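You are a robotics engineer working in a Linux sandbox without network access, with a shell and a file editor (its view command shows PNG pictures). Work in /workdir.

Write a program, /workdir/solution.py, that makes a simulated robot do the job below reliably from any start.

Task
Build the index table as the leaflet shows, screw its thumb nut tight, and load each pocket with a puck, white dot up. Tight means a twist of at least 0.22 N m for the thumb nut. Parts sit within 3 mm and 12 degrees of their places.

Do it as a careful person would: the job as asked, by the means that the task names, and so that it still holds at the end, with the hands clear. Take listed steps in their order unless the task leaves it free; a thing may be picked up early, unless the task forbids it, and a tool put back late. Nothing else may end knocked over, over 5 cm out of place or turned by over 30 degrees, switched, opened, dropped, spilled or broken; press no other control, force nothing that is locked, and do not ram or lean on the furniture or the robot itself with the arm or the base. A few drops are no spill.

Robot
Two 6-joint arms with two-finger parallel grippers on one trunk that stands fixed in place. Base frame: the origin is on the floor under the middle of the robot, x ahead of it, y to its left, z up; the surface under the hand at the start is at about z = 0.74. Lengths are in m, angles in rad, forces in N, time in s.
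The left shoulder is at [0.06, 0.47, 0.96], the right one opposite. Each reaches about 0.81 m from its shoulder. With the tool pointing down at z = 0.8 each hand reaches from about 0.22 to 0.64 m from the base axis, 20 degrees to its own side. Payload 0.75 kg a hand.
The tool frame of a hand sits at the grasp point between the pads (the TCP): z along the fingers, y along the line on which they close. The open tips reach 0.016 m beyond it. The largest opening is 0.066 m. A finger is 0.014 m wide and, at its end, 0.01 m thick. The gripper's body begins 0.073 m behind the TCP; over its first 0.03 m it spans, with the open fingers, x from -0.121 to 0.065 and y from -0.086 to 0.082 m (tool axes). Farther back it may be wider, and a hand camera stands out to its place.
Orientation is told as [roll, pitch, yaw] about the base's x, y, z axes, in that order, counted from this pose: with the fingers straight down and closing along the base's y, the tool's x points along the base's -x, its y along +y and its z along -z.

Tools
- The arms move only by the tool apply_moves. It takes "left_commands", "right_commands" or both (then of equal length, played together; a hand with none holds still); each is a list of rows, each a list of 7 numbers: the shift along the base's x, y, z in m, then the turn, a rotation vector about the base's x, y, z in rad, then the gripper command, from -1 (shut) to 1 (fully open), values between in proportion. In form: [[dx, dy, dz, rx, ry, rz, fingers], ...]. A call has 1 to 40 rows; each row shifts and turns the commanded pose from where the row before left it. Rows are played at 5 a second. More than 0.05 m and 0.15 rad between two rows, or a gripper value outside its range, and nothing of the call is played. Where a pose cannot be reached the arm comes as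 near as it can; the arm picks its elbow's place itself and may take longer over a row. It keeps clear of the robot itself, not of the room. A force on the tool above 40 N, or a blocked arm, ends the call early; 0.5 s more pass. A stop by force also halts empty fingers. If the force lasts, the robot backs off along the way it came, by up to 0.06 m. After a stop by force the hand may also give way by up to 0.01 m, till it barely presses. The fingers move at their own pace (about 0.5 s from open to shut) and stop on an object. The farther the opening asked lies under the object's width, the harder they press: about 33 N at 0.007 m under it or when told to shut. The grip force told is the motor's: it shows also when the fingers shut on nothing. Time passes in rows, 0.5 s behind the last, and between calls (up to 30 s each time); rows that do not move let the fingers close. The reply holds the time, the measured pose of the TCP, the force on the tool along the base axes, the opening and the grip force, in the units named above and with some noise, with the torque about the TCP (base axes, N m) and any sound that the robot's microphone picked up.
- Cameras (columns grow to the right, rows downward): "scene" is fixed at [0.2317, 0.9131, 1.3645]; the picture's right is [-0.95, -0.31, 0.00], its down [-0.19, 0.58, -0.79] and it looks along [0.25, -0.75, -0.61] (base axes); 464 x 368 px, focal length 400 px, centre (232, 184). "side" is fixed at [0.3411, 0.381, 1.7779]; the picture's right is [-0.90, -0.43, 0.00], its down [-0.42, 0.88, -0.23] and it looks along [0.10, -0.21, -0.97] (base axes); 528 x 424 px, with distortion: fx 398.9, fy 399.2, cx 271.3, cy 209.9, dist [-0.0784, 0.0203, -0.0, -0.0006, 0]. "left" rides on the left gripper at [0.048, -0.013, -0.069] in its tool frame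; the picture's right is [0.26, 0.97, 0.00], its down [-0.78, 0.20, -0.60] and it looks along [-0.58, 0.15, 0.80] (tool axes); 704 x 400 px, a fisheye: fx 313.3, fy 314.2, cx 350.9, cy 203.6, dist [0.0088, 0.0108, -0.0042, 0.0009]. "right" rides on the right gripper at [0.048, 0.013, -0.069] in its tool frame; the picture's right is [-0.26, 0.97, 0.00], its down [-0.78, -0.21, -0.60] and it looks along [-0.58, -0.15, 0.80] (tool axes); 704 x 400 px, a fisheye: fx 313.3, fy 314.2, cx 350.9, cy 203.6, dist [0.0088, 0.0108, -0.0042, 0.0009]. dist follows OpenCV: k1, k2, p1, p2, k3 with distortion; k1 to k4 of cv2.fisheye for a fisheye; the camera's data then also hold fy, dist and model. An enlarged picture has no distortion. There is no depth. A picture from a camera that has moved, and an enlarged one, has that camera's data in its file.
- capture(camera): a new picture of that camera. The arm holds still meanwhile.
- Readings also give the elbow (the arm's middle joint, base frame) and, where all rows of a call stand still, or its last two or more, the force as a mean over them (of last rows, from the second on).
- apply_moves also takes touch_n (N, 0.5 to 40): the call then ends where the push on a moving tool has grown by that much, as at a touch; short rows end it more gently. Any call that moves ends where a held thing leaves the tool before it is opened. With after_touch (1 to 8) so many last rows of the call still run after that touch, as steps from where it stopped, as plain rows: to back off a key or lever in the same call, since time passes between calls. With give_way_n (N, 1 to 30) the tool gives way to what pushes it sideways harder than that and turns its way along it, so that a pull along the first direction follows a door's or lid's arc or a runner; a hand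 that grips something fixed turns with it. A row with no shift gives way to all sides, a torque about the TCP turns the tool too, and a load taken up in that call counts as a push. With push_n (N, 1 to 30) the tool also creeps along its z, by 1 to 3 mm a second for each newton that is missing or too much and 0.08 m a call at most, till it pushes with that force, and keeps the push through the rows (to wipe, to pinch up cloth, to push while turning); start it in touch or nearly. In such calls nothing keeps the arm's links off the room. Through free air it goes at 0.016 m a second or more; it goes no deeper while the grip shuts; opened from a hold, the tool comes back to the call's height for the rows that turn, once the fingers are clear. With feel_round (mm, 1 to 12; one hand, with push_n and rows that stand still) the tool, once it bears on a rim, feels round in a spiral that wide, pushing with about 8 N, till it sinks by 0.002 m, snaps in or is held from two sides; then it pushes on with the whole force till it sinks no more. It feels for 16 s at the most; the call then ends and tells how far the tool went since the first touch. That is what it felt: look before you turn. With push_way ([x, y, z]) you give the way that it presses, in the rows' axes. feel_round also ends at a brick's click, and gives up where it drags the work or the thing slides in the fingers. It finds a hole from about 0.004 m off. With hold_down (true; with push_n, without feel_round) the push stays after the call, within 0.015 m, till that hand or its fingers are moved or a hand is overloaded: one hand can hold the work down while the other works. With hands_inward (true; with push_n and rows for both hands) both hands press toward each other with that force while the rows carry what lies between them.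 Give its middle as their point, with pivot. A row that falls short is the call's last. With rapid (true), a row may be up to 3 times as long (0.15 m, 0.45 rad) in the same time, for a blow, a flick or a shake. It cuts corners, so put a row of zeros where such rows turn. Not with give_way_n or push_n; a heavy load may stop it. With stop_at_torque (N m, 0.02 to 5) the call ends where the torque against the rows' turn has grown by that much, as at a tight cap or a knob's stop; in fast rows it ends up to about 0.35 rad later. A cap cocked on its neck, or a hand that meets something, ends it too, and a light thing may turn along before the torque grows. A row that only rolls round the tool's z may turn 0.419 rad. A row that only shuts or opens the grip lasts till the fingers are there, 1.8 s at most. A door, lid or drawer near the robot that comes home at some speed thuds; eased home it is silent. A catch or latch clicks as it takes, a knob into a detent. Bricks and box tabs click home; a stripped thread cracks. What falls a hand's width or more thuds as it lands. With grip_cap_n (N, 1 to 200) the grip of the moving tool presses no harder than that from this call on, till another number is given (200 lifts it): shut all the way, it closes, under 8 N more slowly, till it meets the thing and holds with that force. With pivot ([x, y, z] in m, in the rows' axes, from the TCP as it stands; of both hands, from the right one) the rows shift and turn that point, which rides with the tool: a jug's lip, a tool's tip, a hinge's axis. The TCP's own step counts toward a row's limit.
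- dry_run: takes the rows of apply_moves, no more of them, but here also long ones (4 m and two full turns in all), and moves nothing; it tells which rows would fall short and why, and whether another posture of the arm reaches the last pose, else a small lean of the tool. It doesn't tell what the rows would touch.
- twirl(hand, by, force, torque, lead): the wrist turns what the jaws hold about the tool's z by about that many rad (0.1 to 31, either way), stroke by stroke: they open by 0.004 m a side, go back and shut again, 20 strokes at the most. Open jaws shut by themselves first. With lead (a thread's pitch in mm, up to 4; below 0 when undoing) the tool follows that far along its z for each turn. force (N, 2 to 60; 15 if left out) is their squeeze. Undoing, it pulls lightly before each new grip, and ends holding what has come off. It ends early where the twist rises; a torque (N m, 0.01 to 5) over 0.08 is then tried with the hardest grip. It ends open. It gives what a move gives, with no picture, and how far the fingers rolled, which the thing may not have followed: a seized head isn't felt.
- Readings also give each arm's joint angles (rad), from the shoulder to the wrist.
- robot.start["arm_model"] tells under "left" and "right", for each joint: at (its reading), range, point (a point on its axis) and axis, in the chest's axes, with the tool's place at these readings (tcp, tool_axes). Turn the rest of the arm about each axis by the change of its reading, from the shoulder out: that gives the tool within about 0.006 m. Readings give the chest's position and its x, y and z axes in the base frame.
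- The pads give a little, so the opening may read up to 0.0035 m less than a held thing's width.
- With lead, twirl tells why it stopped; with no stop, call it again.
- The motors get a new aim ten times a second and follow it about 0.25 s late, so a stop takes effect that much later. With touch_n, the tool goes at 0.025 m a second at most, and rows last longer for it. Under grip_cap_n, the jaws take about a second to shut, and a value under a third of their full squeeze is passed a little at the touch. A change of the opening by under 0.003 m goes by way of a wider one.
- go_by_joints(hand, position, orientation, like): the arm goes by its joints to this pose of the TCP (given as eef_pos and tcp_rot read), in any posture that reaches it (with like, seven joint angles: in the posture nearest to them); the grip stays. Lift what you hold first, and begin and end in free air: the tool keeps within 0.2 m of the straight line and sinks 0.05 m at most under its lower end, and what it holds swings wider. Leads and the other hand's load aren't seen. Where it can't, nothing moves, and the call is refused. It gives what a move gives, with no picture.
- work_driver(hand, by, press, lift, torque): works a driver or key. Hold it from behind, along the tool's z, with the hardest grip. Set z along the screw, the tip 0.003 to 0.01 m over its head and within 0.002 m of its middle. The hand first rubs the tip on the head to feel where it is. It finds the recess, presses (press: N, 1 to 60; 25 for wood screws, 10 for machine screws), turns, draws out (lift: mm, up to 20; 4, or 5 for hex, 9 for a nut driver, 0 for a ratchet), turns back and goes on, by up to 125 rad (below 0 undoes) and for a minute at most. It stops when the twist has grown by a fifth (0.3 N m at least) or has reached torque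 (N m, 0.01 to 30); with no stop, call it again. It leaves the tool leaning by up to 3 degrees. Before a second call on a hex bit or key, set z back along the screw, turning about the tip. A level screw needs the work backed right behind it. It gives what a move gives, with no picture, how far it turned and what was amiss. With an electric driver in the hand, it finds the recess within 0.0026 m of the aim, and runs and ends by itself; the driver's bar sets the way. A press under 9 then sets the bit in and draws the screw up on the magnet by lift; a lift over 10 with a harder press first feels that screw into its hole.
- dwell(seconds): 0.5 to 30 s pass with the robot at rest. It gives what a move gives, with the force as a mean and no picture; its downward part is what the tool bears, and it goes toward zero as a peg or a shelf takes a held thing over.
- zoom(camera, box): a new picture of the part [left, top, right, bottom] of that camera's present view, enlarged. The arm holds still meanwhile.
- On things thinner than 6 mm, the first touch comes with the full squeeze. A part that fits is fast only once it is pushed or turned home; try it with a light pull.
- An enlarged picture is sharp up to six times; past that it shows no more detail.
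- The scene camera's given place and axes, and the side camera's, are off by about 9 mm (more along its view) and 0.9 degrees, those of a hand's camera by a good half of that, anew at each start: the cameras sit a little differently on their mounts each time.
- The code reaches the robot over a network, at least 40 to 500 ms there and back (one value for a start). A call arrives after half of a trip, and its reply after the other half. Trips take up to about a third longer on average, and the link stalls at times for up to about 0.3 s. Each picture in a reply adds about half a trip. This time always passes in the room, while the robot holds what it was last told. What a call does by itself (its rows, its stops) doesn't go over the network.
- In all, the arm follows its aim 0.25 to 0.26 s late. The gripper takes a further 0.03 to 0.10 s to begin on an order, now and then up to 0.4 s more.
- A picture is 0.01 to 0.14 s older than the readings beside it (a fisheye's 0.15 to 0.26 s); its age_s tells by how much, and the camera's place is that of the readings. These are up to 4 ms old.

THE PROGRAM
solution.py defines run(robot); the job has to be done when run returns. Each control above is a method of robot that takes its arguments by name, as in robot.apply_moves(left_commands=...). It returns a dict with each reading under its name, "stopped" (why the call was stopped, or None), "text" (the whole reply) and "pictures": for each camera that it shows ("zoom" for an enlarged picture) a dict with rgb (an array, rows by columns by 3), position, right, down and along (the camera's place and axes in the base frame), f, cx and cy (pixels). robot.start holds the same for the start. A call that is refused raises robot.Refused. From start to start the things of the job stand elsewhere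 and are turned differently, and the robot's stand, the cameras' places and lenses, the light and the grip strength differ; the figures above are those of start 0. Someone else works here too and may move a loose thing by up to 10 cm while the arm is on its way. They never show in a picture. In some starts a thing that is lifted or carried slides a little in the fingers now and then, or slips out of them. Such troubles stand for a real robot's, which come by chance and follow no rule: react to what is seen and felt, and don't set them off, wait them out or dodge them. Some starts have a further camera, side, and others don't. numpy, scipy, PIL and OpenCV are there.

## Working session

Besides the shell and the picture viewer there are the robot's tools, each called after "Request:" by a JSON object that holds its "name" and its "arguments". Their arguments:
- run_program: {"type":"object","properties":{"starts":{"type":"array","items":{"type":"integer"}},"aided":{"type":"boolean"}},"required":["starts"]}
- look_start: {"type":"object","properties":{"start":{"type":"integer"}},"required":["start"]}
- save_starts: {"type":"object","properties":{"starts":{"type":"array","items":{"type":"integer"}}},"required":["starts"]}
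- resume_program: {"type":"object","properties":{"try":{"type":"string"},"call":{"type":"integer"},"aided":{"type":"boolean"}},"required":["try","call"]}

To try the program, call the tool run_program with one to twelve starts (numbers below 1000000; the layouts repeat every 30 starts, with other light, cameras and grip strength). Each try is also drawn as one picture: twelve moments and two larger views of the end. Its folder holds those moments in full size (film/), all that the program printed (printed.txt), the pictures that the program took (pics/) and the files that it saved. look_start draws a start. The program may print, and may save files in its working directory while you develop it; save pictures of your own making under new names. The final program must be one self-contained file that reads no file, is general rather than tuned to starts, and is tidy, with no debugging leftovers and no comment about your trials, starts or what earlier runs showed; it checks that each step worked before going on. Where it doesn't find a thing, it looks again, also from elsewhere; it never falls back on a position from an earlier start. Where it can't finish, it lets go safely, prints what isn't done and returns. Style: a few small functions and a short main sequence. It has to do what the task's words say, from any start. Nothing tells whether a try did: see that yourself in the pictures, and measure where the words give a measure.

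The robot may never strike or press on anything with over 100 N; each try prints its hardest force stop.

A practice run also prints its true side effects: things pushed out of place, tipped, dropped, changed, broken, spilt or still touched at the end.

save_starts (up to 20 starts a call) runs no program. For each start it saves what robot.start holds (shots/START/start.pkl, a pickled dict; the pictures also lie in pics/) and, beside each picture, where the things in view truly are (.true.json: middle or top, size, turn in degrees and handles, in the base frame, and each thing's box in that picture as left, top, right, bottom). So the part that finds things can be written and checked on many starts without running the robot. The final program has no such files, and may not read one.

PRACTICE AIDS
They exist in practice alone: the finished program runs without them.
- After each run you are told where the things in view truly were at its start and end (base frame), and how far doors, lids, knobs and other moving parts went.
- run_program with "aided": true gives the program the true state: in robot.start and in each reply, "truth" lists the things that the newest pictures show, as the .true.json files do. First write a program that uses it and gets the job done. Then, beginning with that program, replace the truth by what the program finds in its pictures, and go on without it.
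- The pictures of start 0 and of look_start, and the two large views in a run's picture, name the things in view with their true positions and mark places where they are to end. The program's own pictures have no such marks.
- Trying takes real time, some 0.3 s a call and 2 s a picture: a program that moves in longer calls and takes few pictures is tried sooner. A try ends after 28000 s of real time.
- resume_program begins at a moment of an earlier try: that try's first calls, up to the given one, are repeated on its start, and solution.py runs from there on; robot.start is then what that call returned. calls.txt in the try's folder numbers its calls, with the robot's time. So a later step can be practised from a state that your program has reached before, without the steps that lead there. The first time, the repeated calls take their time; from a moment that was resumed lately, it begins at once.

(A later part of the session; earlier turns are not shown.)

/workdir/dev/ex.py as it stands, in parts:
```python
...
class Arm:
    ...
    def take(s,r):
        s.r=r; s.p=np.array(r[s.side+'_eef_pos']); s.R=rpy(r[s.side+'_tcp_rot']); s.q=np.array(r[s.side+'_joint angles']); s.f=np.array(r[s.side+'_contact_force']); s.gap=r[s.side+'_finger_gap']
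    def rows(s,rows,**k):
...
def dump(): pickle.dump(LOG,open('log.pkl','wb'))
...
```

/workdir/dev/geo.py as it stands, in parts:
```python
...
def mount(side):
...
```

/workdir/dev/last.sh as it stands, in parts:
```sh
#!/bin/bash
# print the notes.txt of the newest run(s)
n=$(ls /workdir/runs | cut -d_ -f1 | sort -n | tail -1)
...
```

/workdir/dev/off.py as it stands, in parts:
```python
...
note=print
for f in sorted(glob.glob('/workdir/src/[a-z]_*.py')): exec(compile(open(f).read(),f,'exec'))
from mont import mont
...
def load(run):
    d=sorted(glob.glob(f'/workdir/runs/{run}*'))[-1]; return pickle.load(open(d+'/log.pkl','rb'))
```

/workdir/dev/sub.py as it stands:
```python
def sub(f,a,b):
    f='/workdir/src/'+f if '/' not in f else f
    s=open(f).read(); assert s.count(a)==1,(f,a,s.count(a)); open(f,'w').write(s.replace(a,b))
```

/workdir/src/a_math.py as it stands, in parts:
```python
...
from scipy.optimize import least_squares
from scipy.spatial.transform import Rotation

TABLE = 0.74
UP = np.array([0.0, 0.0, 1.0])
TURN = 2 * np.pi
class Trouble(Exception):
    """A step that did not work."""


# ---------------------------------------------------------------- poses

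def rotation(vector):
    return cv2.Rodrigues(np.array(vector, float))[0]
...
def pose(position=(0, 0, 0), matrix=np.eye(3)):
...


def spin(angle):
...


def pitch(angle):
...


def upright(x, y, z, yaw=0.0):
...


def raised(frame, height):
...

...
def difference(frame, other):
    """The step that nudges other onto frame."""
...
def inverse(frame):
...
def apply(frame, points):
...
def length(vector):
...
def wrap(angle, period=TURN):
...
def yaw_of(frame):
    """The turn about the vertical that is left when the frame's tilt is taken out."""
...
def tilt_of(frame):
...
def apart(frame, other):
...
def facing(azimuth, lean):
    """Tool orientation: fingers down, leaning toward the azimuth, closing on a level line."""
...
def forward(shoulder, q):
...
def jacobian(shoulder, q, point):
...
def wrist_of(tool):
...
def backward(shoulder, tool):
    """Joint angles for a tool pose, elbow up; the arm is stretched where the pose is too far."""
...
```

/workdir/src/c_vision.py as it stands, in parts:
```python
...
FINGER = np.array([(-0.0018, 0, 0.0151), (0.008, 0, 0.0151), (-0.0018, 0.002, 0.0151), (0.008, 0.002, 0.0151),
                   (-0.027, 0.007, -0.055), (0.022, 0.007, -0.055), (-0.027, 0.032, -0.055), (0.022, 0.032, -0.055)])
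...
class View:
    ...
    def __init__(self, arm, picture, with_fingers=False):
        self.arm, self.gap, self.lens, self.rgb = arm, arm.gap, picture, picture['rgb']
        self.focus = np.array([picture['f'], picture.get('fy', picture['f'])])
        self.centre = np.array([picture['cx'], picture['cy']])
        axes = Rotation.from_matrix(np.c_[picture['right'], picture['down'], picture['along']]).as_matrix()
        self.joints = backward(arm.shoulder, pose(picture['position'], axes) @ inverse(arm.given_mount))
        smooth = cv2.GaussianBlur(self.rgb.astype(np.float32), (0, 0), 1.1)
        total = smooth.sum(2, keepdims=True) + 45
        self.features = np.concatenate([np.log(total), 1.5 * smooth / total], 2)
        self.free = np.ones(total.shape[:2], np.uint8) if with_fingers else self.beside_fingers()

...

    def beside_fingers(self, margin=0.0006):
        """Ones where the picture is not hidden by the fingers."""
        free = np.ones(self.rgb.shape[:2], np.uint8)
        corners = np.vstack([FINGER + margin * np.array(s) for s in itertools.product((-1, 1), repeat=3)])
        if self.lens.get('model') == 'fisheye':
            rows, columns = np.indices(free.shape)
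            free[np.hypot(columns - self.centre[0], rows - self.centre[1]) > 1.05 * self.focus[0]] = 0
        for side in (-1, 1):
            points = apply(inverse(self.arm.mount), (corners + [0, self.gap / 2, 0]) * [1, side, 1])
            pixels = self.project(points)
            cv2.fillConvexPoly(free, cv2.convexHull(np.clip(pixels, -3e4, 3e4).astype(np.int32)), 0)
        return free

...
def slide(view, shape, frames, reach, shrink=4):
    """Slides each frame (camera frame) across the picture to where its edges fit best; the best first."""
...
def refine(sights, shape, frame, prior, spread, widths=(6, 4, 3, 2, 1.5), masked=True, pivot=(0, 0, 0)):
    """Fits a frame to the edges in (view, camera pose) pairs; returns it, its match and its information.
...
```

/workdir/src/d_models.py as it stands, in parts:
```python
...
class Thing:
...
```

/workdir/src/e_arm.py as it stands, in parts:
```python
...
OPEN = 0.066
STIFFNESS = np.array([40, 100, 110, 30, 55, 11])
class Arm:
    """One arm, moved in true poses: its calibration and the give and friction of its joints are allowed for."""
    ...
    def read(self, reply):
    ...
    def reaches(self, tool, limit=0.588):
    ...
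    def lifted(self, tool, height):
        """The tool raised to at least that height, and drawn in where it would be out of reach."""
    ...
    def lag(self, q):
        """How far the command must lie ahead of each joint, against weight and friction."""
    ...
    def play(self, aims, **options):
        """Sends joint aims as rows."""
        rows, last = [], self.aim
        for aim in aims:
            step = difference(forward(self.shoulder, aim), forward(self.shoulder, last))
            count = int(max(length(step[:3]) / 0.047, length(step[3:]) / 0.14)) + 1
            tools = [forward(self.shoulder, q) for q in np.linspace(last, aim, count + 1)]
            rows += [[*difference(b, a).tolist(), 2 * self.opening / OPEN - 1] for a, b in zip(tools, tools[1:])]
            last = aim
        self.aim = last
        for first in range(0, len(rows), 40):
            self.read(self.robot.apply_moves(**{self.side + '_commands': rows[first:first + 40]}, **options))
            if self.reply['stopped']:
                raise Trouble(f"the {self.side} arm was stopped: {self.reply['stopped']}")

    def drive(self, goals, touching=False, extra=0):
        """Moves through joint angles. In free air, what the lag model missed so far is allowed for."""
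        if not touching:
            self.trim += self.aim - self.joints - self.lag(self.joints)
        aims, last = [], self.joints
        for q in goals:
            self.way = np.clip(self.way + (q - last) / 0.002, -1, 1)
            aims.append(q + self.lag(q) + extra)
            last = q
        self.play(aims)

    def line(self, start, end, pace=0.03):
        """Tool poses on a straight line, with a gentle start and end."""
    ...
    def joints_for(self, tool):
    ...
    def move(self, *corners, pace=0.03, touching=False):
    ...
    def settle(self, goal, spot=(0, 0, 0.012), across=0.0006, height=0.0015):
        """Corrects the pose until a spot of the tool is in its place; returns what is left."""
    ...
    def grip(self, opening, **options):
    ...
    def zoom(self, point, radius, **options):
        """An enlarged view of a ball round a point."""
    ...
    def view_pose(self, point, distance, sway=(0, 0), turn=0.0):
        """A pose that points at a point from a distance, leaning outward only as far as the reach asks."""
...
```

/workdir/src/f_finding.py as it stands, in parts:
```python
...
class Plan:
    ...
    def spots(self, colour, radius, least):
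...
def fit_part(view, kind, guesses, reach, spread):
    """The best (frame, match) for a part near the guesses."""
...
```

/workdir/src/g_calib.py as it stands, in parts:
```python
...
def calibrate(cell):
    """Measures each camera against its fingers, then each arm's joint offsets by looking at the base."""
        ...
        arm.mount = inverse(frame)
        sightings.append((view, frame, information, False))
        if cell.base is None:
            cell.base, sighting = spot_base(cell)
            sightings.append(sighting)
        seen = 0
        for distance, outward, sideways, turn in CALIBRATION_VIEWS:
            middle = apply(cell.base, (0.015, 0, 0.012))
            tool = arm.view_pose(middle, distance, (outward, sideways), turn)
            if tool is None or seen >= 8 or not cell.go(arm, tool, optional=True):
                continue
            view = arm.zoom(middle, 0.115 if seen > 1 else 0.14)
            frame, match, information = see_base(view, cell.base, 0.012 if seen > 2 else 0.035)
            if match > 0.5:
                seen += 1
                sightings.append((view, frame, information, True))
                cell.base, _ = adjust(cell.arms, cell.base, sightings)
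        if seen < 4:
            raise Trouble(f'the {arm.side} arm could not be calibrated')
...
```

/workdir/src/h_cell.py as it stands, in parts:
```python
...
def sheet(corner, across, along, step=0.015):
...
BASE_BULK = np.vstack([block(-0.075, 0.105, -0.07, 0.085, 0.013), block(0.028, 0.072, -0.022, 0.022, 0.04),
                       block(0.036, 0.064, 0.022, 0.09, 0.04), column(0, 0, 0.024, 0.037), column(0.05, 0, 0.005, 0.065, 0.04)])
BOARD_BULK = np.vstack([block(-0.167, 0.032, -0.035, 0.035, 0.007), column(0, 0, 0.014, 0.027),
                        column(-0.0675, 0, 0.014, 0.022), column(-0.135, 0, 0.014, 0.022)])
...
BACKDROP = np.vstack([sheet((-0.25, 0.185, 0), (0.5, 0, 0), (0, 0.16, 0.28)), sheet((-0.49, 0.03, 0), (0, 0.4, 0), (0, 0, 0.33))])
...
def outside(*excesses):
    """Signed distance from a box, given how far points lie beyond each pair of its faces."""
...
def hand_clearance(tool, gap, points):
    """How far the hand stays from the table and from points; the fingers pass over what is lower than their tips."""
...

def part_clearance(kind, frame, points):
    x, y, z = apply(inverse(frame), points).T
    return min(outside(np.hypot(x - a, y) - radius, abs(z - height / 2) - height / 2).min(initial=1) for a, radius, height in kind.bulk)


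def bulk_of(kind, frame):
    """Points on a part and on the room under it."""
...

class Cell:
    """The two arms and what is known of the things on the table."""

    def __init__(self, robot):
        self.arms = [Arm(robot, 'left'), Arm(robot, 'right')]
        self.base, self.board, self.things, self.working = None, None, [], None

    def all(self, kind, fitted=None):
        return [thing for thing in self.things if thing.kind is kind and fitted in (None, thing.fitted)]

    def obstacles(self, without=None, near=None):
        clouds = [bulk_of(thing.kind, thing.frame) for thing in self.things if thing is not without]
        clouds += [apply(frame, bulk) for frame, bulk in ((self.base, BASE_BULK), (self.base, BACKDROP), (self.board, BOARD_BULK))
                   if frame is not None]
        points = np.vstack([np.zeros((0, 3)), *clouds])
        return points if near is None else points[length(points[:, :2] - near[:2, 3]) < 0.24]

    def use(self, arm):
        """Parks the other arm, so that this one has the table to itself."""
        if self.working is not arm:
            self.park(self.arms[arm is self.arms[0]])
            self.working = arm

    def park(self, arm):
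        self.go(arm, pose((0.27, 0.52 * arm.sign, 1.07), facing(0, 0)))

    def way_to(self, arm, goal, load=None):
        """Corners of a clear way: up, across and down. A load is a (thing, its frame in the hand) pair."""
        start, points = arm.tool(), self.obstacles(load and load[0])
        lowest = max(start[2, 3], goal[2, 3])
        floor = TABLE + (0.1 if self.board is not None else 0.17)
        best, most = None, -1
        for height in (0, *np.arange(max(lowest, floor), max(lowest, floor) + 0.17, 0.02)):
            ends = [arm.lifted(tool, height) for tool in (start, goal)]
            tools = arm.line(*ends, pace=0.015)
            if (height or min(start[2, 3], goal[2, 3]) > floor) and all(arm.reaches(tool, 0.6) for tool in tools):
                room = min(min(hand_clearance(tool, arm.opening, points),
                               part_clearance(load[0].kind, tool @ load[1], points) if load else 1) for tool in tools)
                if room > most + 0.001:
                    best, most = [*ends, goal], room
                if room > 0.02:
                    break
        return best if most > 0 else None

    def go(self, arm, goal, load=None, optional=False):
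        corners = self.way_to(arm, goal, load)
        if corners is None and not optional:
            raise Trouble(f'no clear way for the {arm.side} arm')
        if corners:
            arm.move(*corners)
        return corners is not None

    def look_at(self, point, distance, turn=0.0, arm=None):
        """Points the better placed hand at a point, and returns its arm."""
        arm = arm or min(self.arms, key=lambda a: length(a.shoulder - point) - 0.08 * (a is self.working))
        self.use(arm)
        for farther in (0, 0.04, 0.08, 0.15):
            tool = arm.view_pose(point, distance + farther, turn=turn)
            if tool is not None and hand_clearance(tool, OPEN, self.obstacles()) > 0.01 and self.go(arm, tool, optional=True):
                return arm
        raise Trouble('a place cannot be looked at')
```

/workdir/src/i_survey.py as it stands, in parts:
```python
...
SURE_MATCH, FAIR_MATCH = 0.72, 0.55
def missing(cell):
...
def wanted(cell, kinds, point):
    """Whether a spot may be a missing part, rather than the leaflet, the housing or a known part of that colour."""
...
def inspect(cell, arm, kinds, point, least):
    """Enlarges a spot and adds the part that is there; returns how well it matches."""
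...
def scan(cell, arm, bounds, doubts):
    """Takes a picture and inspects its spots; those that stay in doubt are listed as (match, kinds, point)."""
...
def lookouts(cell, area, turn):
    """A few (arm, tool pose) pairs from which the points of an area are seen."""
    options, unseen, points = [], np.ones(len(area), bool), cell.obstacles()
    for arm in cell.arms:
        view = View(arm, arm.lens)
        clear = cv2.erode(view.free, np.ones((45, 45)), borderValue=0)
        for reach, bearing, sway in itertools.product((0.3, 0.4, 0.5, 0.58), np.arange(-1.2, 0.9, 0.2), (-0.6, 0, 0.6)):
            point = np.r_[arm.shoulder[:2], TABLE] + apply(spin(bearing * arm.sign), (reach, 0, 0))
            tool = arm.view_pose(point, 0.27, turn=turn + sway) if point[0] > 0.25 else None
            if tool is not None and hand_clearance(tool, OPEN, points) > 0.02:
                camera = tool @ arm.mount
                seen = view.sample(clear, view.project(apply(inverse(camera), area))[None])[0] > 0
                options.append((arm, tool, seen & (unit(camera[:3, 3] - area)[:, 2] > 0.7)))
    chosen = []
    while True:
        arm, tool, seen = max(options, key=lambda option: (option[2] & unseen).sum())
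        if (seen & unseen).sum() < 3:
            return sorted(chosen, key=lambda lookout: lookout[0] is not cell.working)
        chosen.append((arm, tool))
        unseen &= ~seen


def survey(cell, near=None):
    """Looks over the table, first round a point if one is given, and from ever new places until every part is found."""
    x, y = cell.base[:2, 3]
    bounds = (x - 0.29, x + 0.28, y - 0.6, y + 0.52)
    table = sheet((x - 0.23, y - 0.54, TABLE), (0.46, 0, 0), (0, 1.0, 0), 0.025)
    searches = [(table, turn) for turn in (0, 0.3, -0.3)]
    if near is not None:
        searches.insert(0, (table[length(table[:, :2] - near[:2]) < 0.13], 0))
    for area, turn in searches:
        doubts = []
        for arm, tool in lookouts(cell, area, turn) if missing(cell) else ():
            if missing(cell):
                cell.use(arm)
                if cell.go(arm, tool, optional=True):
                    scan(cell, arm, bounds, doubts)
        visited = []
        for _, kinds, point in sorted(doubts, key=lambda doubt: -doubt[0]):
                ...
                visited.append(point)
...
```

```bash
cd /workdir; python3 - <<'E'
exec(open('/workdir/dev/sub.py').read())
sub('e_arm.py','''            if self.reply['stopped']:
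                raise Trouble(f"the {self.side} arm was stopped: {self.reply['stopped']}")

    def drive(self, goals, touching=False, extra=0):
        """Moves through joint angles. In free air, what the lag model missed so far is allowed for."""''',
'''            if self.reply['stopped']:
                self.trim = np.zeros(6)
                self.aim = self.joints + self.lag(self.joints)
                raise Stopped(f"the {self.side} arm was stopped: {self.reply['stopped']}")

    def drive(self, goals, touching=False, force=0.0, **options):
        """Moves through joint angles, pressing down with a force. In free air, what the lag model missed is allowed for."""''')
sub('e_arm.py','''            aims.append(q + self.lag(q) + extra)
            last = q
        self.play(aims)
''','''            push = -force * jacobian(self.shoulder, q, forward(self.shoulder, q)[:3, 3])[2] / STIFFNESS
            aims.append(q + self.lag(q) + push)
            last = q
        self.play(aims, **options)

    def press(self, goal, force):
        """Takes a short step while in touch with something."""
        step = self.joints_for(goal) - self.joints
        self.drive([self.joints + step * share for share in (0.4, 0.8, 1)], True, force)

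    def relax(self):
        """Takes the strain out of the arm, so that it stays where it is when it lets go."""
        self.way = np.zeros(6)
        self.drive([self.joints] * 2, touching=True)
''')
sub('a_math.py','''    """A step that did not work."""
''','''    """A step that did not work."""


class Stopped(Trouble):
    """A move that the robot ended early."""
''')
sub('h_cell.py','''def part_clearance(kind, frame, points):
    x, y, z = apply(inverse(frame), points).T
    return min(outside(np.hypot(x - a, y) - radius, abs(z - height / 2) - height / 2).min(initial=1) for a, radius, height in kind.bulk)
''','''def part_clearance(kind, frame, points):
    x, y, z = apply(inverse(frame), points).T
    return min(outside(np.hypot(x - a, y) - radius, abs(z - height / 2) - height / 2).min(initial=frame[2, 3] - TABLE)
               for a, radius, height in kind.bulk)
''')
s=open('src/h_cell.py').read()
s=s[:s.index('class Cell:')]+'''class Cell:
    """The two arms and what is known of the things on the table. The hold is the held thing's frame in the hand."""

    def __init__(self, robot):
        self.arms = [Arm(robot, 'left'), Arm(robot, 'right')]
        self.base, self.board, self.things = None, None, []
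        self.working, self.held, self.hold = None, None, None

    def all(self, kind, fitted=None):
        return [thing for thing in self.things if thing.kind is kind and fitted in (None, thing.fitted)]

    def obstacles(self, without=None):
        fixtures = ((self.base, BASE_BULK), (self.base, BACKDROP), (self.board, BOARD_BULK))
        return np.vstack([np.zeros((0, 3)), *[apply(frame, bulk) for frame, bulk in fixtures if frame is not None],
                          *[bulk_of(thing.kind, thing.frame) for thing in self.things if thing is not without]])

    def use(self, arm):
        """Parks the other arm, so that this one has the table to itself."""
        if self.working is not arm:
            self.park(self.arms[arm is self.arms[0]])
            self.working = arm

    def park(self, arm):
        self.go(arm, pose((0.27, 0.52 * arm.sign, 1.07), facing(0, 0)))

    def room(self, arm, tool, points):
        """How far the hand and what it holds stay from points."""
        load = part_clearance(self.held.kind, tool @ self.hold, points) if self.held else 1
        return min(hand_clearance(tool, arm.gap, points), load)

    def way_to(self, arm, goal):
        """Corners of a clear way: up, across and down."""
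        start, points = arm.tool(), self.obstacles(self.held)
        floor = max(start[2, 3], goal[2, 3], TABLE + (0.1 if self.board is not None else 0.17))
        best, most = None, 0
        for height in (0, *np.arange(floor, floor + 0.17, 0.02)):
            ends = [arm.lifted(tool, height) for tool in (start, goal)]
            tools = arm.line(*ends, pace=0.015)
            if (height or min(start[2, 3], goal[2, 3]) > TABLE + 0.17) and all(arm.reaches(tool, 0.6) for tool in tools):
                room = min(self.room(arm, tool, points) for tool in tools)
                if room > most + 0.001:
                    best, most = [*ends, goal], room
                if room > 0.02:
                    break
        return best

    def go(self, arm, goal, optional=False):
        corners = self.way_to(arm, goal)
        if corners is None and not optional:
            raise Trouble(f'no clear way for the {arm.side} arm')
        if corners:
            arm.move(*corners)
        return corners is not None

    def look_from(self, arm, tool):
        """Takes an empty hand to a viewpoint and opens it, if there is room."""
        self.use(arm)
        if tool is None or hand_clearance(tool, OPEN, self.obstacles()) < 0.01 or not self.go(arm, tool, optional=True):
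            return False
        if arm.opening < OPEN:
            arm.grip(OPEN)
        return True

    def look_at(self, point, distance, turn=0.0):
        """Points the better placed hand at a point, and returns its arm."""
        arm = min(self.arms, key=lambda a: length(a.shoulder - point) - 0.08 * (a is self.working))
        for farther in (0, 0.04, 0.08, 0.15):
            if self.look_from(arm, arm.view_pose(point, distance + farther, turn=turn)):
                return arm
        raise Trouble('a place cannot be looked at')
'''
open('src/h_cell.py','w').write(s)
sub('g_calib.py','''            tool = arm.view_pose(middle, distance, (outward, sideways), turn)
            if tool is None or seen >= 8 or not cell.go(arm, tool, optional=True):
''','''            if seen >= 8 or not cell.look_from(arm, arm.view_pose(middle, distance, (outward, sideways), turn)):
''')
sub('i_survey.py','''            if missing(cell):
                cell.use(arm)
                if cell.go(arm, tool, optional=True):
                    scan(cell, arm, bounds, doubts)
''','''            if missing(cell) and cell.look_from(arm, tool):
                scan(cell, arm, bounds, doubts)
''')
sub('i_survey.py','''        clear = cv2.erode(view.free, np.ones((45, 45)), borderValue=0)''','''        clear = cv2.erode(view.beside_fingers(OPEN), np.ones((45, 45)), borderValue=0)''')
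sub('c_vision.py','''else self.beside_fingers()''','''else self.beside_fingers(arm.gap)''')
sub('c_vision.py','''def beside_fingers(self, margin=0.0006):''','''def beside_fingers(self, gap, margin=0.0006):''')
sub('c_vision.py','''(corners + [0, self.gap / 2, 0])''','''(corners + [0, gap / 2, 0])''')
s=open('src/i_survey.py').read()
s=s[:s.index('def survey(')]+'''def table_points(cell, step):
    """Points on the part of the table where things stand."""
    return sheet((*(cell.base[:2, 3] - (0.23, 0.54)), TABLE), (0.46, 0, 0), (0, 1.0, 0), step)


def survey(cell, near=None, turn=0.0):
    """Looks for the missing parts, round a point or all over the table; then looks closely at doubtful spots."""
    area, doubts, visited = table_points(cell, 0.025), [], []
    bounds = (area[0, 0] - 0.06, area[-1, 0] + 0.05, area[0, 1] - 0.06, area[-1, 1] + 0.06)
    if near is not None:
        area = area[length(area[:, :2] - near[:2]) < 0.14]
    for arm, tool in lookouts(cell, area, turn):
        if missing(cell) and cell.look_from(arm, tool):
            scan(cell, arm, bounds, doubts)
    for _, kinds, point in sorted(doubts, key=lambda doubt: -doubt[0]):
        if wanted(cell, kinds, point) and len(visited) < 8 and all(length(point - other) > 0.015 for other in visited):
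            visited.append(point)
            inspect(cell, cell.look_at(point, 0.2 if SPINDLE in kinds else 0.12, turn), kinds, point, FAIR_MATCH)
'''
open('src/i_survey.py','w').write(s)
E
cat > src/j_grips.py <<'E'


# ---------------------------------------------------------------- choosing grips

GRIP_POINT = np.array([0.003, 0, 0.011])
LEANS = (-0.3, -0.15, 0, 0.1, 0.2, 0.3, 0.4, 0.5, 0.6, 0.7)
AZIMUTHS = np.arange(36) * TURN / 36
PLAY = 0.012
LIFT = 0.035
RELAY_COST = 3.0


@dataclass
class Seat:
    """Where a part goes. Gates are the heights over it at which the part has to find its way in."""
    frame: np.ndarray
    gates: tuple = (0.0,)
    drop: float = 0.0    # the fingers cannot follow the part over this last stretch


@dataclass
class Leg:
    """One way of moving a thing: the tool's frame on the thing, and where the thing ends."""
    cost: float
    arm: Arm
    hand: np.ndarray
    seat: Seat


def hand_on(kind, azimuth, lean):
    """The tool's frame in the frame of a part that it grips."""
    tool = facing(azimuth, lean) @ pose(-GRIP_POINT)
    return raised(tool, kind.tips - apply(tool, FINGER[:2])[:, 2].min())


def hover(tool, share=1.0):
    """A pose back from a grip, from which the part is seen."""
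    return raised(tool @ pose(-0.03 * share * UP), 0.025 * share)


def grip_costs(arms, kind, frame, points, rise=LIFT):
    """How awkward it is to hold a part at a frame and to lift it from there, by arm, lean and azimuth."""
    points = points[length(points[:, :2] - frame[:2, 3]) < 0.27]
    costs = np.full((len(arms), len(LEANS), len(AZIMUTHS)), np.inf)
    for a, n, k in np.ndindex(costs.shape):
        arm, tool = arms[a], frame @ hand_on(kind, AZIMUTHS[k], LEANS[n])
        if arm.reaches(tool) and arm.reaches(raised(tool, rise), 0.594):
            tools = [tool, hover(tool, 0.4), hover(tool), raised(tool, rise / 2), raised(tool, rise)]
            room = min(hand_clearance(t, kind.width + PLAY, points) for t in tools)
            q, stretch = backward(arm.shoulder, tool), length(wrist_of(tool) - arm.shoulder)
            if room > 0:
                costs[a, n, k] = (1.5 * abs(LEANS[n]) + 0.1 * abs(q[5]) + 0.2 * abs(q[3])
                                  + 2 * max(1 - room / 0.012, 0) ** 2 + 8 * max(stretch - 0.56, 0))
    if kind is SPINDLE:
        costs[..., np.arange(len(AZIMUTHS)) % 9 > 0] = np.inf
    return costs


def symmetries(kind):
    """The turns, in azimuth steps, after which a part fits its seat as well."""
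    return range(0, len(AZIMUTHS), round(kind.period / AZIMUTHS[1]) or 1)


def best_leg(arms, kind, pick, place, seat, turns):
    total = np.stack([pick + np.roll(place, -turn, axis=2) for turn in turns])
    t, a, n, k = np.unravel_index(total.argmin(), total.shape)
    turned = Seat(seat.frame @ spin(AZIMUTHS[turns[t]]), seat.gates, seat.drop)
    return Leg(total.min(), arms[a], hand_on(kind, AZIMUTHS[k], LEANS[n]), turned)


def free_places(cell, thing, points):
    """Clear places on the table: some that both arms reach, and some near the thing."""
    grid = table_points(cell, 0.015)
    grid = grid[grid[:, 0] > 0.28]
    room = KDTree(points[:, :2]).query(grid[:, :2])[0] - thing.kind.radius
    usable = (room > 0.02) & (length(grid[:, :2] - cell.base[:2, 3]) > 0.18)
    grid, crowding = grid[usable], 3 * np.maximum(0.05 - room[usable], 0)
    spans = np.array([length(grid[:, :2] - arm.shoulder[:2]) for arm in cell.arms])
    near = length(grid[:, :2] - thing.frame[:2, 3]) + 3 * np.maximum(spans.min(0) - 0.54, 0)
    places = []
    for score in (spans.max(0) + crowding, spans.max(0) + crowding, spans.max(0) + crowding, near + crowding):
        fresh = [k for k in np.argsort(score) if all(length(grid[k] - place) > 0.04 for place in places)]
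        places += [grid[k] for k in fresh[:1]]
    return [pose(place) for place in places]


def plan_move(cell, thing, seat):
    """The first leg of the handiest way to the seat: straight there, or to a free place for a new grip."""
    arms, kind, points = cell.arms, thing.kind, cell.obstacles(thing)
    pick = grip_costs(arms, kind, thing.frame, points)
    place = grip_costs(arms, kind, raised(seat.frame, seat.drop), points, seat.gates[0] + 0.012)
    if kind is NUT:
        place = np.max([np.roll(place, k, axis=2) for k in range(SHORTEST_STROKE + 1)], 0)
    best = best_leg(arms, kind, pick, place, seat, symmetries(kind))
    least = best.cost
    for frame in free_places(cell, thing, points) if least > RELAY_COST + 1 else ():
        between = grip_costs(arms, kind, frame, points)
        for turn in range(len(AZIMUTHS)):
            first = best_leg(arms, kind, pick, between, Seat(frame), [turn])
            second = best_leg(arms, kind, np.roll(between, -turn, axis=2), place, seat, symmetries(kind))
            if first.cost + second.cost + RELAY_COST < least:
                best, least = first, first.cost + second.cost + RELAY_COST
    note('plan', kind.name, best.arm.side, 'cost', round(best.cost, 2), round(least, 2), 'lean', round(np.pi - tilt_of(best.hand), 2), best.seat.frame[:3, 3])
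    return best if np.isfinite(least) else None


def plan_aside(cell, thing):
    """The handiest leg to any free place."""
    arms, kind, points = cell.arms, thing.kind, cell.obstacles(thing)
    pick = grip_costs(arms, kind, thing.frame, points)
    legs = [best_leg(arms, kind, pick, grip_costs(arms, kind, frame, points), Seat(frame), range(len(AZIMUTHS)))
            for frame in free_places(cell, thing, points)]
    return min((leg for leg in legs if np.isfinite(leg.cost)), key=lambda leg: leg.cost, default=None)
E
python3 - <<'E'
exec(open('/workdir/dev/sub.py').read())
sub('a_math.py','from scipy.spatial.transform','from scipy.spatial import KDTree\nfrom scipy.spatial.transform')
sub('j_grips.py','''    for a, n, k in np.ndindex(costs.shape):
''','''    for a, n, k in itertools.product(range(len(arms)), range(len(LEANS)), range(0, len(AZIMUTHS), 9 if kind is SPINDLE else 1)):
''')
sub('j_grips.py','''    if kind is SPINDLE:
        costs[..., np.arange(len(AZIMUTHS)) % 9 > 0] = np.inf
''','')
sub('j_grips.py','RELAY_COST = 3.0\n','RELAY_COST = 3.0\nSHORTEST_STROKE = 10\n')
E
cat > /tmp/t.py <<'E'
exec(open('/workdir/dev/off.py').read())
L=pickle.load(open('/workdir/dev/layouts.pkl','rb'))
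class R: start=pickle.load(open('/workdir/shots/9/start.pkl','rb'))
KN={k.name:k for k in KINDS}
SEATS = {BEARING: (0, 0.030, 0, (0.037,), 0.003), SPINDLE: (0, 0.017, TURN / 8, (0.041,), 0), CRANK: (0.05, 0.040, 0, (0.065,), 0),
 CROSS: (0, 0.045, TURN / 8, (0.128, 0.1085, 0.054), 0), SLEEVE: (0, 0.067, 0, (0.128, 0.1085), 0), DISC: (0, 0.083, TURN / 8, (0.128, 0.1085), 0),
 WASHER: (0, 0.111, 0, (0.128,), 0), NUT: (0, 0.127, 0, (0.128,), 0)}
note=lambda *a: None
for n in map(int,sys.argv[1:]):
    l=L[n]; cell=Cell(R); cell.base=upright(*l['base'],TABLE,-np.pi/2); t=time.time()
    for th in l['things']:
        c=th['centre']; yaw=np.radians(th['yaw'])
        if th['name']=='peg board': cell.board=upright(c[0],c[1],TABLE,yaw)@pose((.0675,0,0))
        elif th['name'] in KN:
            k=KN[th['name']]; f=upright(c[0],c[1],c[2]-k.height/2,yaw)
            if k is CRANK: f=f@pose((-.0085,0,0))
            cell.things.append(Thing(k,f))
    out=[]
    steps=[(k,Seat(cell.base@upright(x,0,z,yaw),tuple(g-z for g in gates),drop)) for k,(x,z,yaw,gates,drop) in SEATS.items()]
    steps+=[(PUCK,Seat(cell.base@spin(k*TURN/4)@pose((.0557,0,.089)),(.006,))) for k in range(4)]
    for k,seat in steps:
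        th=cell.all(k,False)[0]; s=k.name.split()[-1]+':'
        for _ in range(3):
            leg=plan_move(cell,th,seat)
            if leg is None: s+='NONE'; break
            s+=' %s%.1f(%.1f)'%(leg.arm.side[0],np.pi-tilt_of(leg.hand),leg.cost); th.frame=leg.seat.frame
            if apart(th.frame,seat.frame)<1e-4: break
        th.frame=seat.frame; th.fitted=True; out.append(s)
    print(n,'; '.join(out),round(time.time()-t),flush=True)
E
cp /tmp/t.py dev/plantest.py; export OMP_NUM_THREADS=1; (python3 dev/plantest.py 0 2 4 6 > /tmp/o1 &  python3 dev/plantest.py 1 5 9 14 > /tmp/o2; wait); cat /tmp/o1 /tmp/o2
```

```text
0 bearing: l0.3(1.8); spindle: r0.5(1.8) l0.0(0.2); crank: r0.0(0.1) l0.0(0.5); cross: l0.3(1.0); sleeve: l0.1(0.5); disc: l0.0(0.1); washer: r0.0(0.3) l0.0(0.1); nut: l0.4(1.7); puck: l0.1(0.5); puck: l0.2(0.8); puck: l0.0(0.2); puck: l0.0(0.0) 75
2 bearing: l0.2(1.0); spindle: r0.3(1.1); crank: r0.1(0.5); cross: r0.3(1.1); sleeve: l0.1(1.1); disc: l0.2(0.8); washer: r0.3(1.1); nut: l0.3(1.3); puck: l0.4(2.5); puck:NONE; puck: l0.0(0.4); puck: l0.0(0.2) 86
4 bearing: l0.0(0.6); spindle: l0.7(2.9); crank: l0.4(1.8); cross: l0.0(0.3); sleeve: l0.0(0.2); disc: l0.0(0.0); washer: r0.0(0.1) l0.0(0.0); nut: l0.0(0.1); puck: l0.0(0.1); puck: l0.1(0.8); puck: l0.0(0.1); puck: l0.0(0.2) 113
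6 bearing: l0.0(0.4); spindle: l0.4(1.7); crank: l0.0(0.4); cross: l0.0(0.3); sleeve: l0.0(0.0); disc: l0.0(0.0); washer: l0.0(0.0); nut: l0.0(0.3); puck: l0.0(0.1); puck: l0.3(2.2); puck: l0.3(1.8); puck: l0.0(0.1) 88
1 bearing: r0.7(3.3); spindle: r0.6(2.3); crank: r0.4(1.7); cross: l0.3(1.2); sleeve: l0.2(0.7); disc: l0.2(0.8); washer: l0.2(0.7); nut: l0.4(1.6); puck: l0.4(2.5); puck: l0.4(2.6); puck: l0.0(0.3); puck: r0.5(1.8) 44
5 bearing: r0.6(2.8); spindle: r0.6(2.3); crank: r0.6(2.6); cross:NONE; sleeve: r0.6(3.5); disc: l0.2(0.8); washer: r0.6(2.3); nut: l0.3(1.3); puck: l0.4(2.5); puck: l0.4(2.5); puck: l0.0(0.3); puck: l0.0(0.3) 54
9 bearing: l0.0(0.1); spindle: l0.7(2.8); crank: r0.0(0.2) l0.0(0.4); cross: l0.0(0.2); sleeve: l0.0(0.2); disc: l0.0(0.0); washer: l0.0(0.0); nut: l0.2(0.9); puck: l0.0(0.1); puck: l0.3(1.2); puck:NONE; puck: l0.0(0.0) 89
14 bearing: l0.0(0.1); spindle:NONE; crank: r0.5(1.7) l0.0(0.3); cross: l0.4(1.5); sleeve: l0.0(0.4); disc: l0.0(0.1); washer: r0.4(1.4) l0.0(0.0); nut: l0.0(0.1); puck: l0.0(0.0); puck: l0.0(0.1); puck:NONE; puck: l0.0(0.2) 118
```

```bash
cd /workdir; python3 - <<'E'
import pickle
L=pickle.load(open('/workdir/dev/layouts.pkl','rb'))
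print(L[5]['base'])
for t in L[5]['things']: print(t['name'],t['centre'],t['yaw'],t['tilt'],t['foot_top_z'])
E
ls shots/5/pics
```

```text
[0.50665473 0.06528204]
ball bearing [0.527, -0.076, 0.745] 35.0 0 [0.74, 0.751]
spindle [0.47, -0.272, 0.803] -125.0 0 [0.748, 0.859]
geneva cross [0.626, 0.013, 0.752] 118.0 2 [0.739, 0.765]
drive crank [0.368, 0.095, 0.753] 15.0 0 [0.74, 0.767]
spacer sleeve [0.327, -0.236, 0.748] 5.0 0 [0.74, 0.756]
index disc [0.559, 0.23, 0.754] 1.0 0 [0.74, 0.768]
clamp washer [0.334, -0.24, 0.76] -82.0 0 [0.756, 0.764]
work puck [0.404, 0.425, 0.749] 122.0 0 [0.74, 0.759]
work puck [0.424, 0.311, 0.749] 138.0 0 [0.74, 0.759]
work puck [0.35, 0.202, 0.749] -63.0 0 [0.74, 0.759]
work puck [0.323, -0.042, 0.749] 0.0 0 [0.74, 0.759]
thumb nut [0.311, -0.106, 0.75] -87.0 0 [0.74, 0.76]
peg board [0.509, -0.216, 0.754] -125.0 0 [0.74, 0.768]
000_left.json
000_left.png
000_left.true.json
000_right.json
000_right.png
000_right.true.json
000_scene.json
000_scene.png
000_scene.true.json
000_side.json
000_side.png
000_side.true.json
```

```bash
cd /workdir; python3 - <<'E'
exec(open('/workdir/dev/sub.py').read())
sub('j_grips.py','LEANS = (-0.3, -0.15, 0, 0.1, 0.2, 0.3, 0.4, 0.5, 0.6, 0.7)','LEANS = (-0.3, -0.15, 0, 0.1, 0.2, 0.3, 0.4, 0.5, 0.6, 0.7, 0.8, 0.9, 1.0)')
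s=open('src/j_grips.py').read()
a=s.index('def grip_costs'); b=s.index('def symmetries')
s=s[:a]+'''def grip_costs(arms, kind, frame, points, rise=LIFT):
    """How awkward it is to hold a part at a frame and to lift it from there, by arm, lean and azimuth."""
    points = points[length(points[:, :2] - frame[:2, 3]) < 0.27]
    costs = np.full((len(arms), len(LEANS), len(AZIMUTHS)), np.inf)
    for (n, lean), (k, azimuth) in itertools.product(enumerate(LEANS), enumerate(AZIMUTHS)):
        tool = frame @ hand_on(kind, azimuth, lean)
        able = [a for a, arm in enumerate(arms) if arm.reaches(tool) and arm.reaches(raised(tool, rise), 0.594)]
        room = hand_clearance(tool, kind.width + PLAY, points) if able else 0
        for other in (hover(tool, 0.4), hover(tool), raised(tool, rise / 2)) if room > 0 else ():
            room = min(room, hand_clearance(other, kind.width + PLAY, points))
        off_flats = abs(wrap(azimuth, TURN / 4)) if kind is SPINDLE else 0
        for a in able if room > 0 and off_flats < 0.55 else ():
            q, stretch = backward(arms[a].shoulder, tool), length(wrist_of(tool) - arms[a].shoulder)
            costs[a, n, k] = (1.5 * abs(lean) + 0.1 * abs(q[5]) + 0.2 * abs(q[3]) + 20 * off_flats
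                              + 2 * max(1 - room / 0.012, 0) ** 2 + 8 * max(stretch - 0.56, 0))
    return costs


'''+s[b:]
open('src/j_grips.py','w').write(s)
E
cat > src/k_handling.py <<'E'


# ---------------------------------------------------------------- picking and placing

FORCE_STEP, MOST_FORCE = 1.5, 6.0
# Sideways offsets that are tried, one after the other, where a part does not find its way in.
RETRY_OFFSETS = [(0, 0), (0, 0), (0.0013, 0), (-0.0013, 0), (0, 0.0013), (0, -0.0013)]


def zoom_on(arm, kind, frame, margin=0.014):
    return arm.zoom(apply(frame, kind.height / 2 * UP), max(kind.radius, kind.height / 2) + margin)


def measure(arm, kind, frame, heights=(0,)):
    """The frame of a part that should be near the given one, or None."""
    view = zoom_on(arm, kind, frame)
    guesses = [raised(frame, z) @ spin(yaw) for z in heights for yaw in ((-0.1, 0, 0.1) if kind.period else (0,))]
    found, match = fit_part(view, kind, guesses, 0.015, [0.01, 0.01, 0.004, 0.04, 0.04, 0.2])
    note('measure', kind.name, round(match, 2), difference(found, frame) * 1e3)
    return found if match > FAIR_MATCH else None


def measure_held(cell, arm):
    """Measures how the held thing sits between the fingers, where it can slide and swing but not move across."""
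    kind, hold = cell.held.kind, cell.hold
    if abs(arm.gap - kind.width + 0.001) > 0.0045:
        raise Trouble(f'the {kind.name} is not in the hand')
    view = zoom_on(arm, kind, arm.tool() @ hold)
    level = pose(hold[:3, 3] * [1, 0, 1], pitch(np.arctan2(hold[0, 2], hold[2, 2])))
    camera, prior = inverse(level) @ arm.mount, spin(yaw_of(inverse(level) @ hold))
    pivot = (kind.tips + 0.004) * UP
    yaws = np.arange(-0.5, 0.6, 0.125) if kind is SPINDLE else (-0.07, 0, 0.07) if kind.period else (0,)
    guesses = [pose(pivot + z * UP) @ pitch(tilt) @ pose(-pivot) @ prior @ spin(yaw)
               for z in (-0.006, -0.003, 0, 0.003) for tilt in (-0.2, -0.1, 0, 0.1, 0.2) for yaw in yaws]
    starts = [prior] + [camera @ frame for frame in slide(view, kind.shape, [inverse(camera) @ g for g in guesses], 0.008)[:3]]
    spread = [0.004, 0.0004, 0.004, 0.015, 0.15, 0.2]
    fits = [refine([(view, camera)], kind.shape, start, prior, spread, (10, 6, 4, 3, 2, 1.5), pivot=pivot) for start in starts]
    frame, match, _ = max(fits, key=lambda fit: fit[1])
    note('held', kind.name, [round(fit[1], 2) for fit in fits], difference(frame, prior) * 1e3, 'gap', arm.gap)
    if match < 0.4:
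        raise Trouble(f'the {kind.name} is not seen in the hand')
    cell.hold = level @ frame


def approach(cell, arm, thing, hand):
    """Hovers over a thing and measures it; tells whether it stands as was thought."""
    cell.use(arm)
    cell.go(arm, hover(thing.frame @ hand))
    arm.grip(thing.kind.width + PLAY)
    found = measure(arm, thing.kind, thing.frame, (-0.004, 0, 0.004))
    if found is None:
        raise Trouble(f'the {thing.kind.name} is no longer where it was')
    shift, thing.frame = difference(found, thing.frame), found
    if tilt_of(found) < 0.025:
        thing.frame = upright(*found[:3, 3], yaw_of(found))
    return length(shift[:3]) < 0.007 and length(shift[3:]) < 0.12


def pick_up(cell, arm, thing, hand):
    kind, tool = thing.kind, thing.frame @ hand
    arm.move(hover(tool, 0.4), pace=0.015)
    arm.settle(hover(tool, 0.4), across=0.0015, height=0.003)
    arm.move(tool, pace=0.006)
    error = arm.settle(tool, across=0.001, height=0.0009)
    note('pick', kind.name, error * 1e3)
    if length(error[:3]) > 0.004:
        raise Trouble(f'the hand does not get down to the {kind.name}')
    arm.grip(0)
    cell.held, cell.hold, thing.fitted = thing, inverse(arm.tool()) @ thing.frame, False
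    arm.move(raised(arm.tool(), LIFT), pace=0.01, touching=True)
    measure_held(cell, arm)


def aligned(frame, kind, like):
    """The frame, turned by one of the part's symmetries to be most like another."""
    turn = yaw_of(inverse(frame) @ like)
    return frame @ spin(turn - wrap(turn, kind.period) if kind.period else turn)


def sink(cell, arm, goal):
    """Lowers the held thing onto a goal in short steps, pressing and wriggling where it is held up; returns what is left."""
    force, left = 0.0, (arm.tool() @ cell.hold)[2, 3] - goal[2, 3]
    while left > 0.0002 and force <= (MOST_FORCE if left > 0.0015 else FORCE_STEP):
        wriggle = 0.03 * np.cos(np.pi * force / FORCE_STEP) * (force > FORCE_STEP) * (cell.held.kind.period > 0)
        arm.press(raised(goal, max(left - 0.004, -0.0015)) @ spin(wriggle) @ inverse(cell.hold), force)
        before, left = left, (arm.tool() @ cell.hold)[2, 3] - goal[2, 3]
        note('  sink', force, difference(arm.tool() @ cell.hold, goal) * 1e3, arm.reply[arm.side + '_contact_force'])
        force = force + FORCE_STEP if left > before - 0.0007 else max(force - FORCE_STEP, 0)
    arm.relax()
    return left


def pass_gate(cell, arm, goal, gate, free):
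    """Takes the held thing through a gate; before the first tight one it is in free air and can be set exactly."""
    kind = cell.held.kind
    for offset in RETRY_OFFSETS:
        over = pose((*offset, gate + 0.005)) @ goal
        arm.move(over @ inverse(cell.hold), pace=0.006, touching=not free)
        if free:
            measure_held(cell, arm)
            error = arm.settle(over @ inverse(cell.hold), cell.hold[:3, 3], height=0.002)
            note('settled', error * 1e3)
        if sink(cell, arm, pose((*offset, max(gate - 0.006, 0))) @ goal) < 0.002:
            return
    raise Trouble(f'the {kind.name} does not go in')


def let_go(cell, arm):
    thing, cell.held = cell.held, None
    thing.frame = arm.tool() @ cell.hold
    arm.grip(thing.kind.width + PLAY)
    arm.move(raised(arm.tool(), 0.02), pace=0.008, touching=True)
    arm.move(arm.lifted(hover(arm.tool(), 0.7), 0), pace=0.015)


def lower(cell, arm, leg):
    """Carries the held thing over its seat and lowers it; returns the seat's frame as the thing is turned."""
    kind, seat = cell.held.kind, leg.seat
    goal = aligned(seat.frame, kind, seat.frame @ leg.hand @ cell.hold)
    tool = raised(goal, seat.gates[0] + 0.012) @ inverse(cell.hold)
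    if not arm.reaches(tool, 0.6):
        raise Trouble(f'the {kind.name} has turned in the hand')
    cell.go(arm, tool)
    end = raised(goal, seat.drop)
    for k, gate in enumerate(seat.gates):
        pass_gate(cell, arm, end, gate - seat.drop, free=k < 2)
    if seat.gates[-1] - seat.drop > 0.006:
        if seat.gates[-1] > 0.015:
            arm.move(raised(end, 0.005) @ inverse(cell.hold), pace=0.006, touching=True)
        if sink(cell, arm, end) > 0.003:
            raise Trouble(f'the {kind.name} does not go down')
    return goal


def put_down(cell, arm, leg):
    """Seats the held thing, lets go and looks at it; tells whether it sits right."""
    thing = cell.held
    goal = lower(cell, arm, leg)
    let_go(cell, arm)
    found = measure(arm, thing.kind, goal, (0, 0.004, 0.008))
    if found is None:
        raise Trouble(f'the {thing.kind.name} is not seen where it was put')
    thing.frame = found
    error = difference(found, goal)
    return length(error[:2]) < 0.0025 and abs(error[2]) < 0.002 and length(error[3:5]) < 0.07 and abs(error[5]) < 0.1
E
cat > src/z_main.py <<'E'


# ---------------------------------------------------------------- the job

# For each part in the leaflet's order: its place along the base's x, its height and turn, and its gates' heights.
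STACK = [(BEARING, 0, 0.030, 0, [0.037]), (SPINDLE, 0, 0.017, TURN / 8, [0.041]), (CRANK, 0.05, 0.040, 0, [0.065]),
         (CROSS, 0, 0.045, TURN / 8, [0.128, 0.1085, 0.054]), (SLEEVE, 0, 0.067, 0, [0.128, 0.1085]),
         (DISC, 0, 0.083, TURN / 8, [0.128, 0.1085]), (WASHER, 0, 0.111, 0, [0.128])]


def stack_seats(base):
    return [(kind, Seat(base @ upright(x, 0, z, yaw), tuple(np.subtract(gates, z)), 0.003 * (kind is BEARING)))
            for kind, x, z, yaw, gates in STACK]


def fit(cell, kind, seat):
    thing = cell.all(kind, False)[0]
    for _ in range(6):
        leg = plan_move(cell, thing, seat)
        if leg is None:
            raise Trouble(f'no grip for the {kind.name}')
        if approach(cell, leg.arm, thing, leg.hand):
            pick_up(cell, leg.arm, thing, leg.hand)
            if put_down(cell, leg.arm, leg) and apart(leg.seat.frame, seat.frame) < 0.001:
                thing.fitted = True
                return
    raise Trouble(f'the {kind.name} is not fitted')
E
cat > dev/hook.py <<'E'
"""development wrapper: logs calls and views, keeps checkpoints"""
import glob, pickle, sys, time, os, io, contextlib, traceback
def note(*a): print('[%d]'%CALLS[0],*a,flush=True)
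for f in sorted(glob.glob('/workdir/src/[a-z]_*.py')): exec(compile(open(f).read(),f,'exec'))
np.set_printoptions(precision=1,suppress=True,linewidth=170,formatter={'float':lambda v:('%.4f'%v if 0<abs(v)<1 and FINE[0] else '%.1f'%v)})
FINE=[True]
def _fmt(a):
    if isinstance(a,np.ndarray) and a.dtype.kind=='f' and a.ndim==1:
        return '['+' '.join(('%.1f' if len(a)==6 else '%.4f')%v for v in a)+']'
    if isinstance(a,list) and a and isinstance(a[0],float): return '['+' '.join('%.2f'%v for v in a)+']'
    return a
def note(*a): print('[%d]'%CALLS[0],*map(_fmt,a),flush=True)
LOG=[]; CALLS=[0]; CKPT={}; CELL_=[None]; T0=time.time()
class Spy:
    def __init__(s,robot): s.r=robot; s.start=robot.start; s.Refused=robot.Refused; s.time=0
    def __getattr__(s,name):
        f=getattr(s.r,name)
        def call(**k):
            r=f(**k); CALLS[0]+=1; s.time=r.get('time_s',s.time); s.last=r
            if r.get('stopped') or 'sound' in r or any(w in r.get('text','') for w in ('thud','click','crack')): note('!!',r.get('stopped'),r.get('sound'),[l for l in r.get('text','').split('\n') if any(w in l for w in ('thud','click','crack','sound'))])
            if 'truth' in r: s.truth=r['truth']
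            return r
        return call
_picture=Arm.picture
def picture(self,take,**o):
    n=CALLS[0]; v=_picture(self,take,**o)
    RETAKES[0]+=CALLS[0]-n-1
    v.call=CALLS[0]; c=CELL_[0]
    LOG.append(dict(call=CALLS[0],side=self.side,gap=self.gap,offsets=self.offsets.copy(),mount=self.mount.copy(),who=[sys._getframe(k).f_code.co_name for k in (2,3,4)],tag=TAG[0],lens={k:x for k,x in v.lens.items() if k!='rgb'},png=cv2.imencode('.jpg',v.rgb,[cv2.IMWRITE_JPEG_QUALITY,97])[1],
        held=c and c.held and c.held.kind.name,hold=c and c.hold,things=c and [(t.kind.name,t.frame,t.fitted) for t in c.things]))
    return v
TAG=['']; RETAKES=[0]
Arm.picture=picture
def state(cell):
    return dict(calls=CALLS[0],base=cell.base,board=cell.board,things=[(t.kind.name,t.frame,t.fitted) for t in cell.things],
        working=cell.working and cell.arms.index(cell.working),held=cell.held and cell.things.index(cell.held),hold=cell.hold,
        arms=[{k:v for k,v in a.__dict__.items() if k not in('robot','reply')} for a in cell.arms],cal=[(a.offsets,a.mount) for a in cell.arms])
def checkpoint(cell,name):
    CKPT[CALLS[0]]=pickle.loads(pickle.dumps(state(cell))); note('== checkpoint',name,'real %.0f s'%(time.time()-T0),'sim %.0f s'%cell.arms[0].robot.time)
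def restore(robot,run,call):
    s=pickle.load(open(sorted(glob.glob(f'/workdir/runs/{run}*'))[-1]+'/ckpt.pkl','rb'))[call]
    cell=Cell.__new__(Cell); KN={k.name:k for k in KINDS}; cell.arms=[]
    for d in s['arms']:
        a=Arm.__new__(Arm); a.__dict__.update(d); a.robot=robot; cell.arms.append(a)
    cell.base,cell.board,cell.hold=s['base'],s['board'],s['hold']; cell.things=[Thing(KN[n],f,x) for n,f,x in s['things']]
    cell.working=None if s['working'] is None else cell.arms[s['working']]; cell.held=None if s['held'] is None else cell.things[s['held']]
    CALLS[0]=call; return cell
def session(robot,body,resume=None):
    robot=Spy(robot); cell=restore(robot,*resume) if resume else Cell(robot); CELL_[0]=cell
    with open('notes.txt','w') as f, contextlib.redirect_stdout(f):
        try: body(cell)
        except Exception: print(traceback.format_exc())
        finally:
            checkpoint(cell,'end'); pickle.dump((LOG,state(cell)),open('log.pkl','wb')); pickle.dump(CKPT,open('ckpt.pkl','wb'))
E
cat > solution.py <<'E'
exec(open('/workdir/dev/hook.py').read())
def body(cell):
    calibrate(cell); checkpoint(cell,'calibrated')
    survey(cell); checkpoint(cell,'surveyed')
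    for kind,seat in stack_seats(cell.base):
        fit(cell,kind,seat); checkpoint(cell,kind.name)
def run(robot): session(robot,body)
E
python3 -c "exec(open('/workdir/solution.py').read())"
```

```text
(no output)
```

Request:
{"name": "run_program", "arguments": {"starts": [6]}}

```text
start 6: the program ran to its end; ended at 266 s after 107 calls; force stops 0; side effects: none; picture: runs/012_start6/film.png
truly, at the start (base frame, m): ball bearing middle [0.598, 0.287, 0.745], turned 69.0 degrees; spindle middle [0.492, -0.002, 0.803], turned -94.0 degrees; geneva cross middle [0.379, 0.16, 0.751], turned -101.0 degrees; drive crank middle [0.394, -0.01, 0.753], turned -52.0 degrees; spacer sleeve middle [0.263, 0.179, 0.748], turned -127.0 degrees; index disc middle [0.444, 0.625, 0.754], turned 174.0 degrees; clamp washer middle [0.278, 0.01, 0.744], turned -109.0 degrees; work puck middle [0.339, 0.493, 0.749], turned 22.0 degrees; work puck middle [0.465, 0.416, 0.749], turned 6.0 degrees; work puck middle [0.344, 0.316, 0.749], turned 118.0 degrees; work puck middle [0.275, 0.375, 0.749], turned -58.0 degrees; thumb nut middle [0.3, 0.242, 0.75], turned -38.0 degrees; peg board middle [0.497, 0.066, 0.754], turned -94.0 degrees
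truly, at the end (base frame, m): ball bearing middle [0.596, 0.3, 0.745], turned 70.0 degrees; spindle middle [0.492, -0.002, 0.803], turned -94.0 degrees; geneva cross middle [0.379, 0.16, 0.751], turned -101.0 degrees; drive crank middle [0.394, -0.01, 0.753], turned -52.0 degrees; spacer sleeve middle [0.263, 0.179, 0.748], turned -127.0 degrees; index disc middle [0.444, 0.625, 0.754], turned 174.0 degrees; clamp washer middle [0.278, 0.01, 0.744], turned -109.0 degrees; work puck middle [0.339, 0.493, 0.749], turned 22.0 degrees; work puck middle [0.465, 0.416, 0.749], turned 6.0 degrees; work puck middle [0.344, 0.316, 0.749], turned 118.0 degrees; work puck middle [0.275, 0.375, 0.749], turned -58.0 degrees; thumb nut middle [0.3, 0.242, 0.75], turned -38.0 degrees; leaflet middle [0.764, 0.184, 0.873], turned -82.0 degrees; peg board middle [0.497, 0.066, 0.754], turned -94.0 degrees
```

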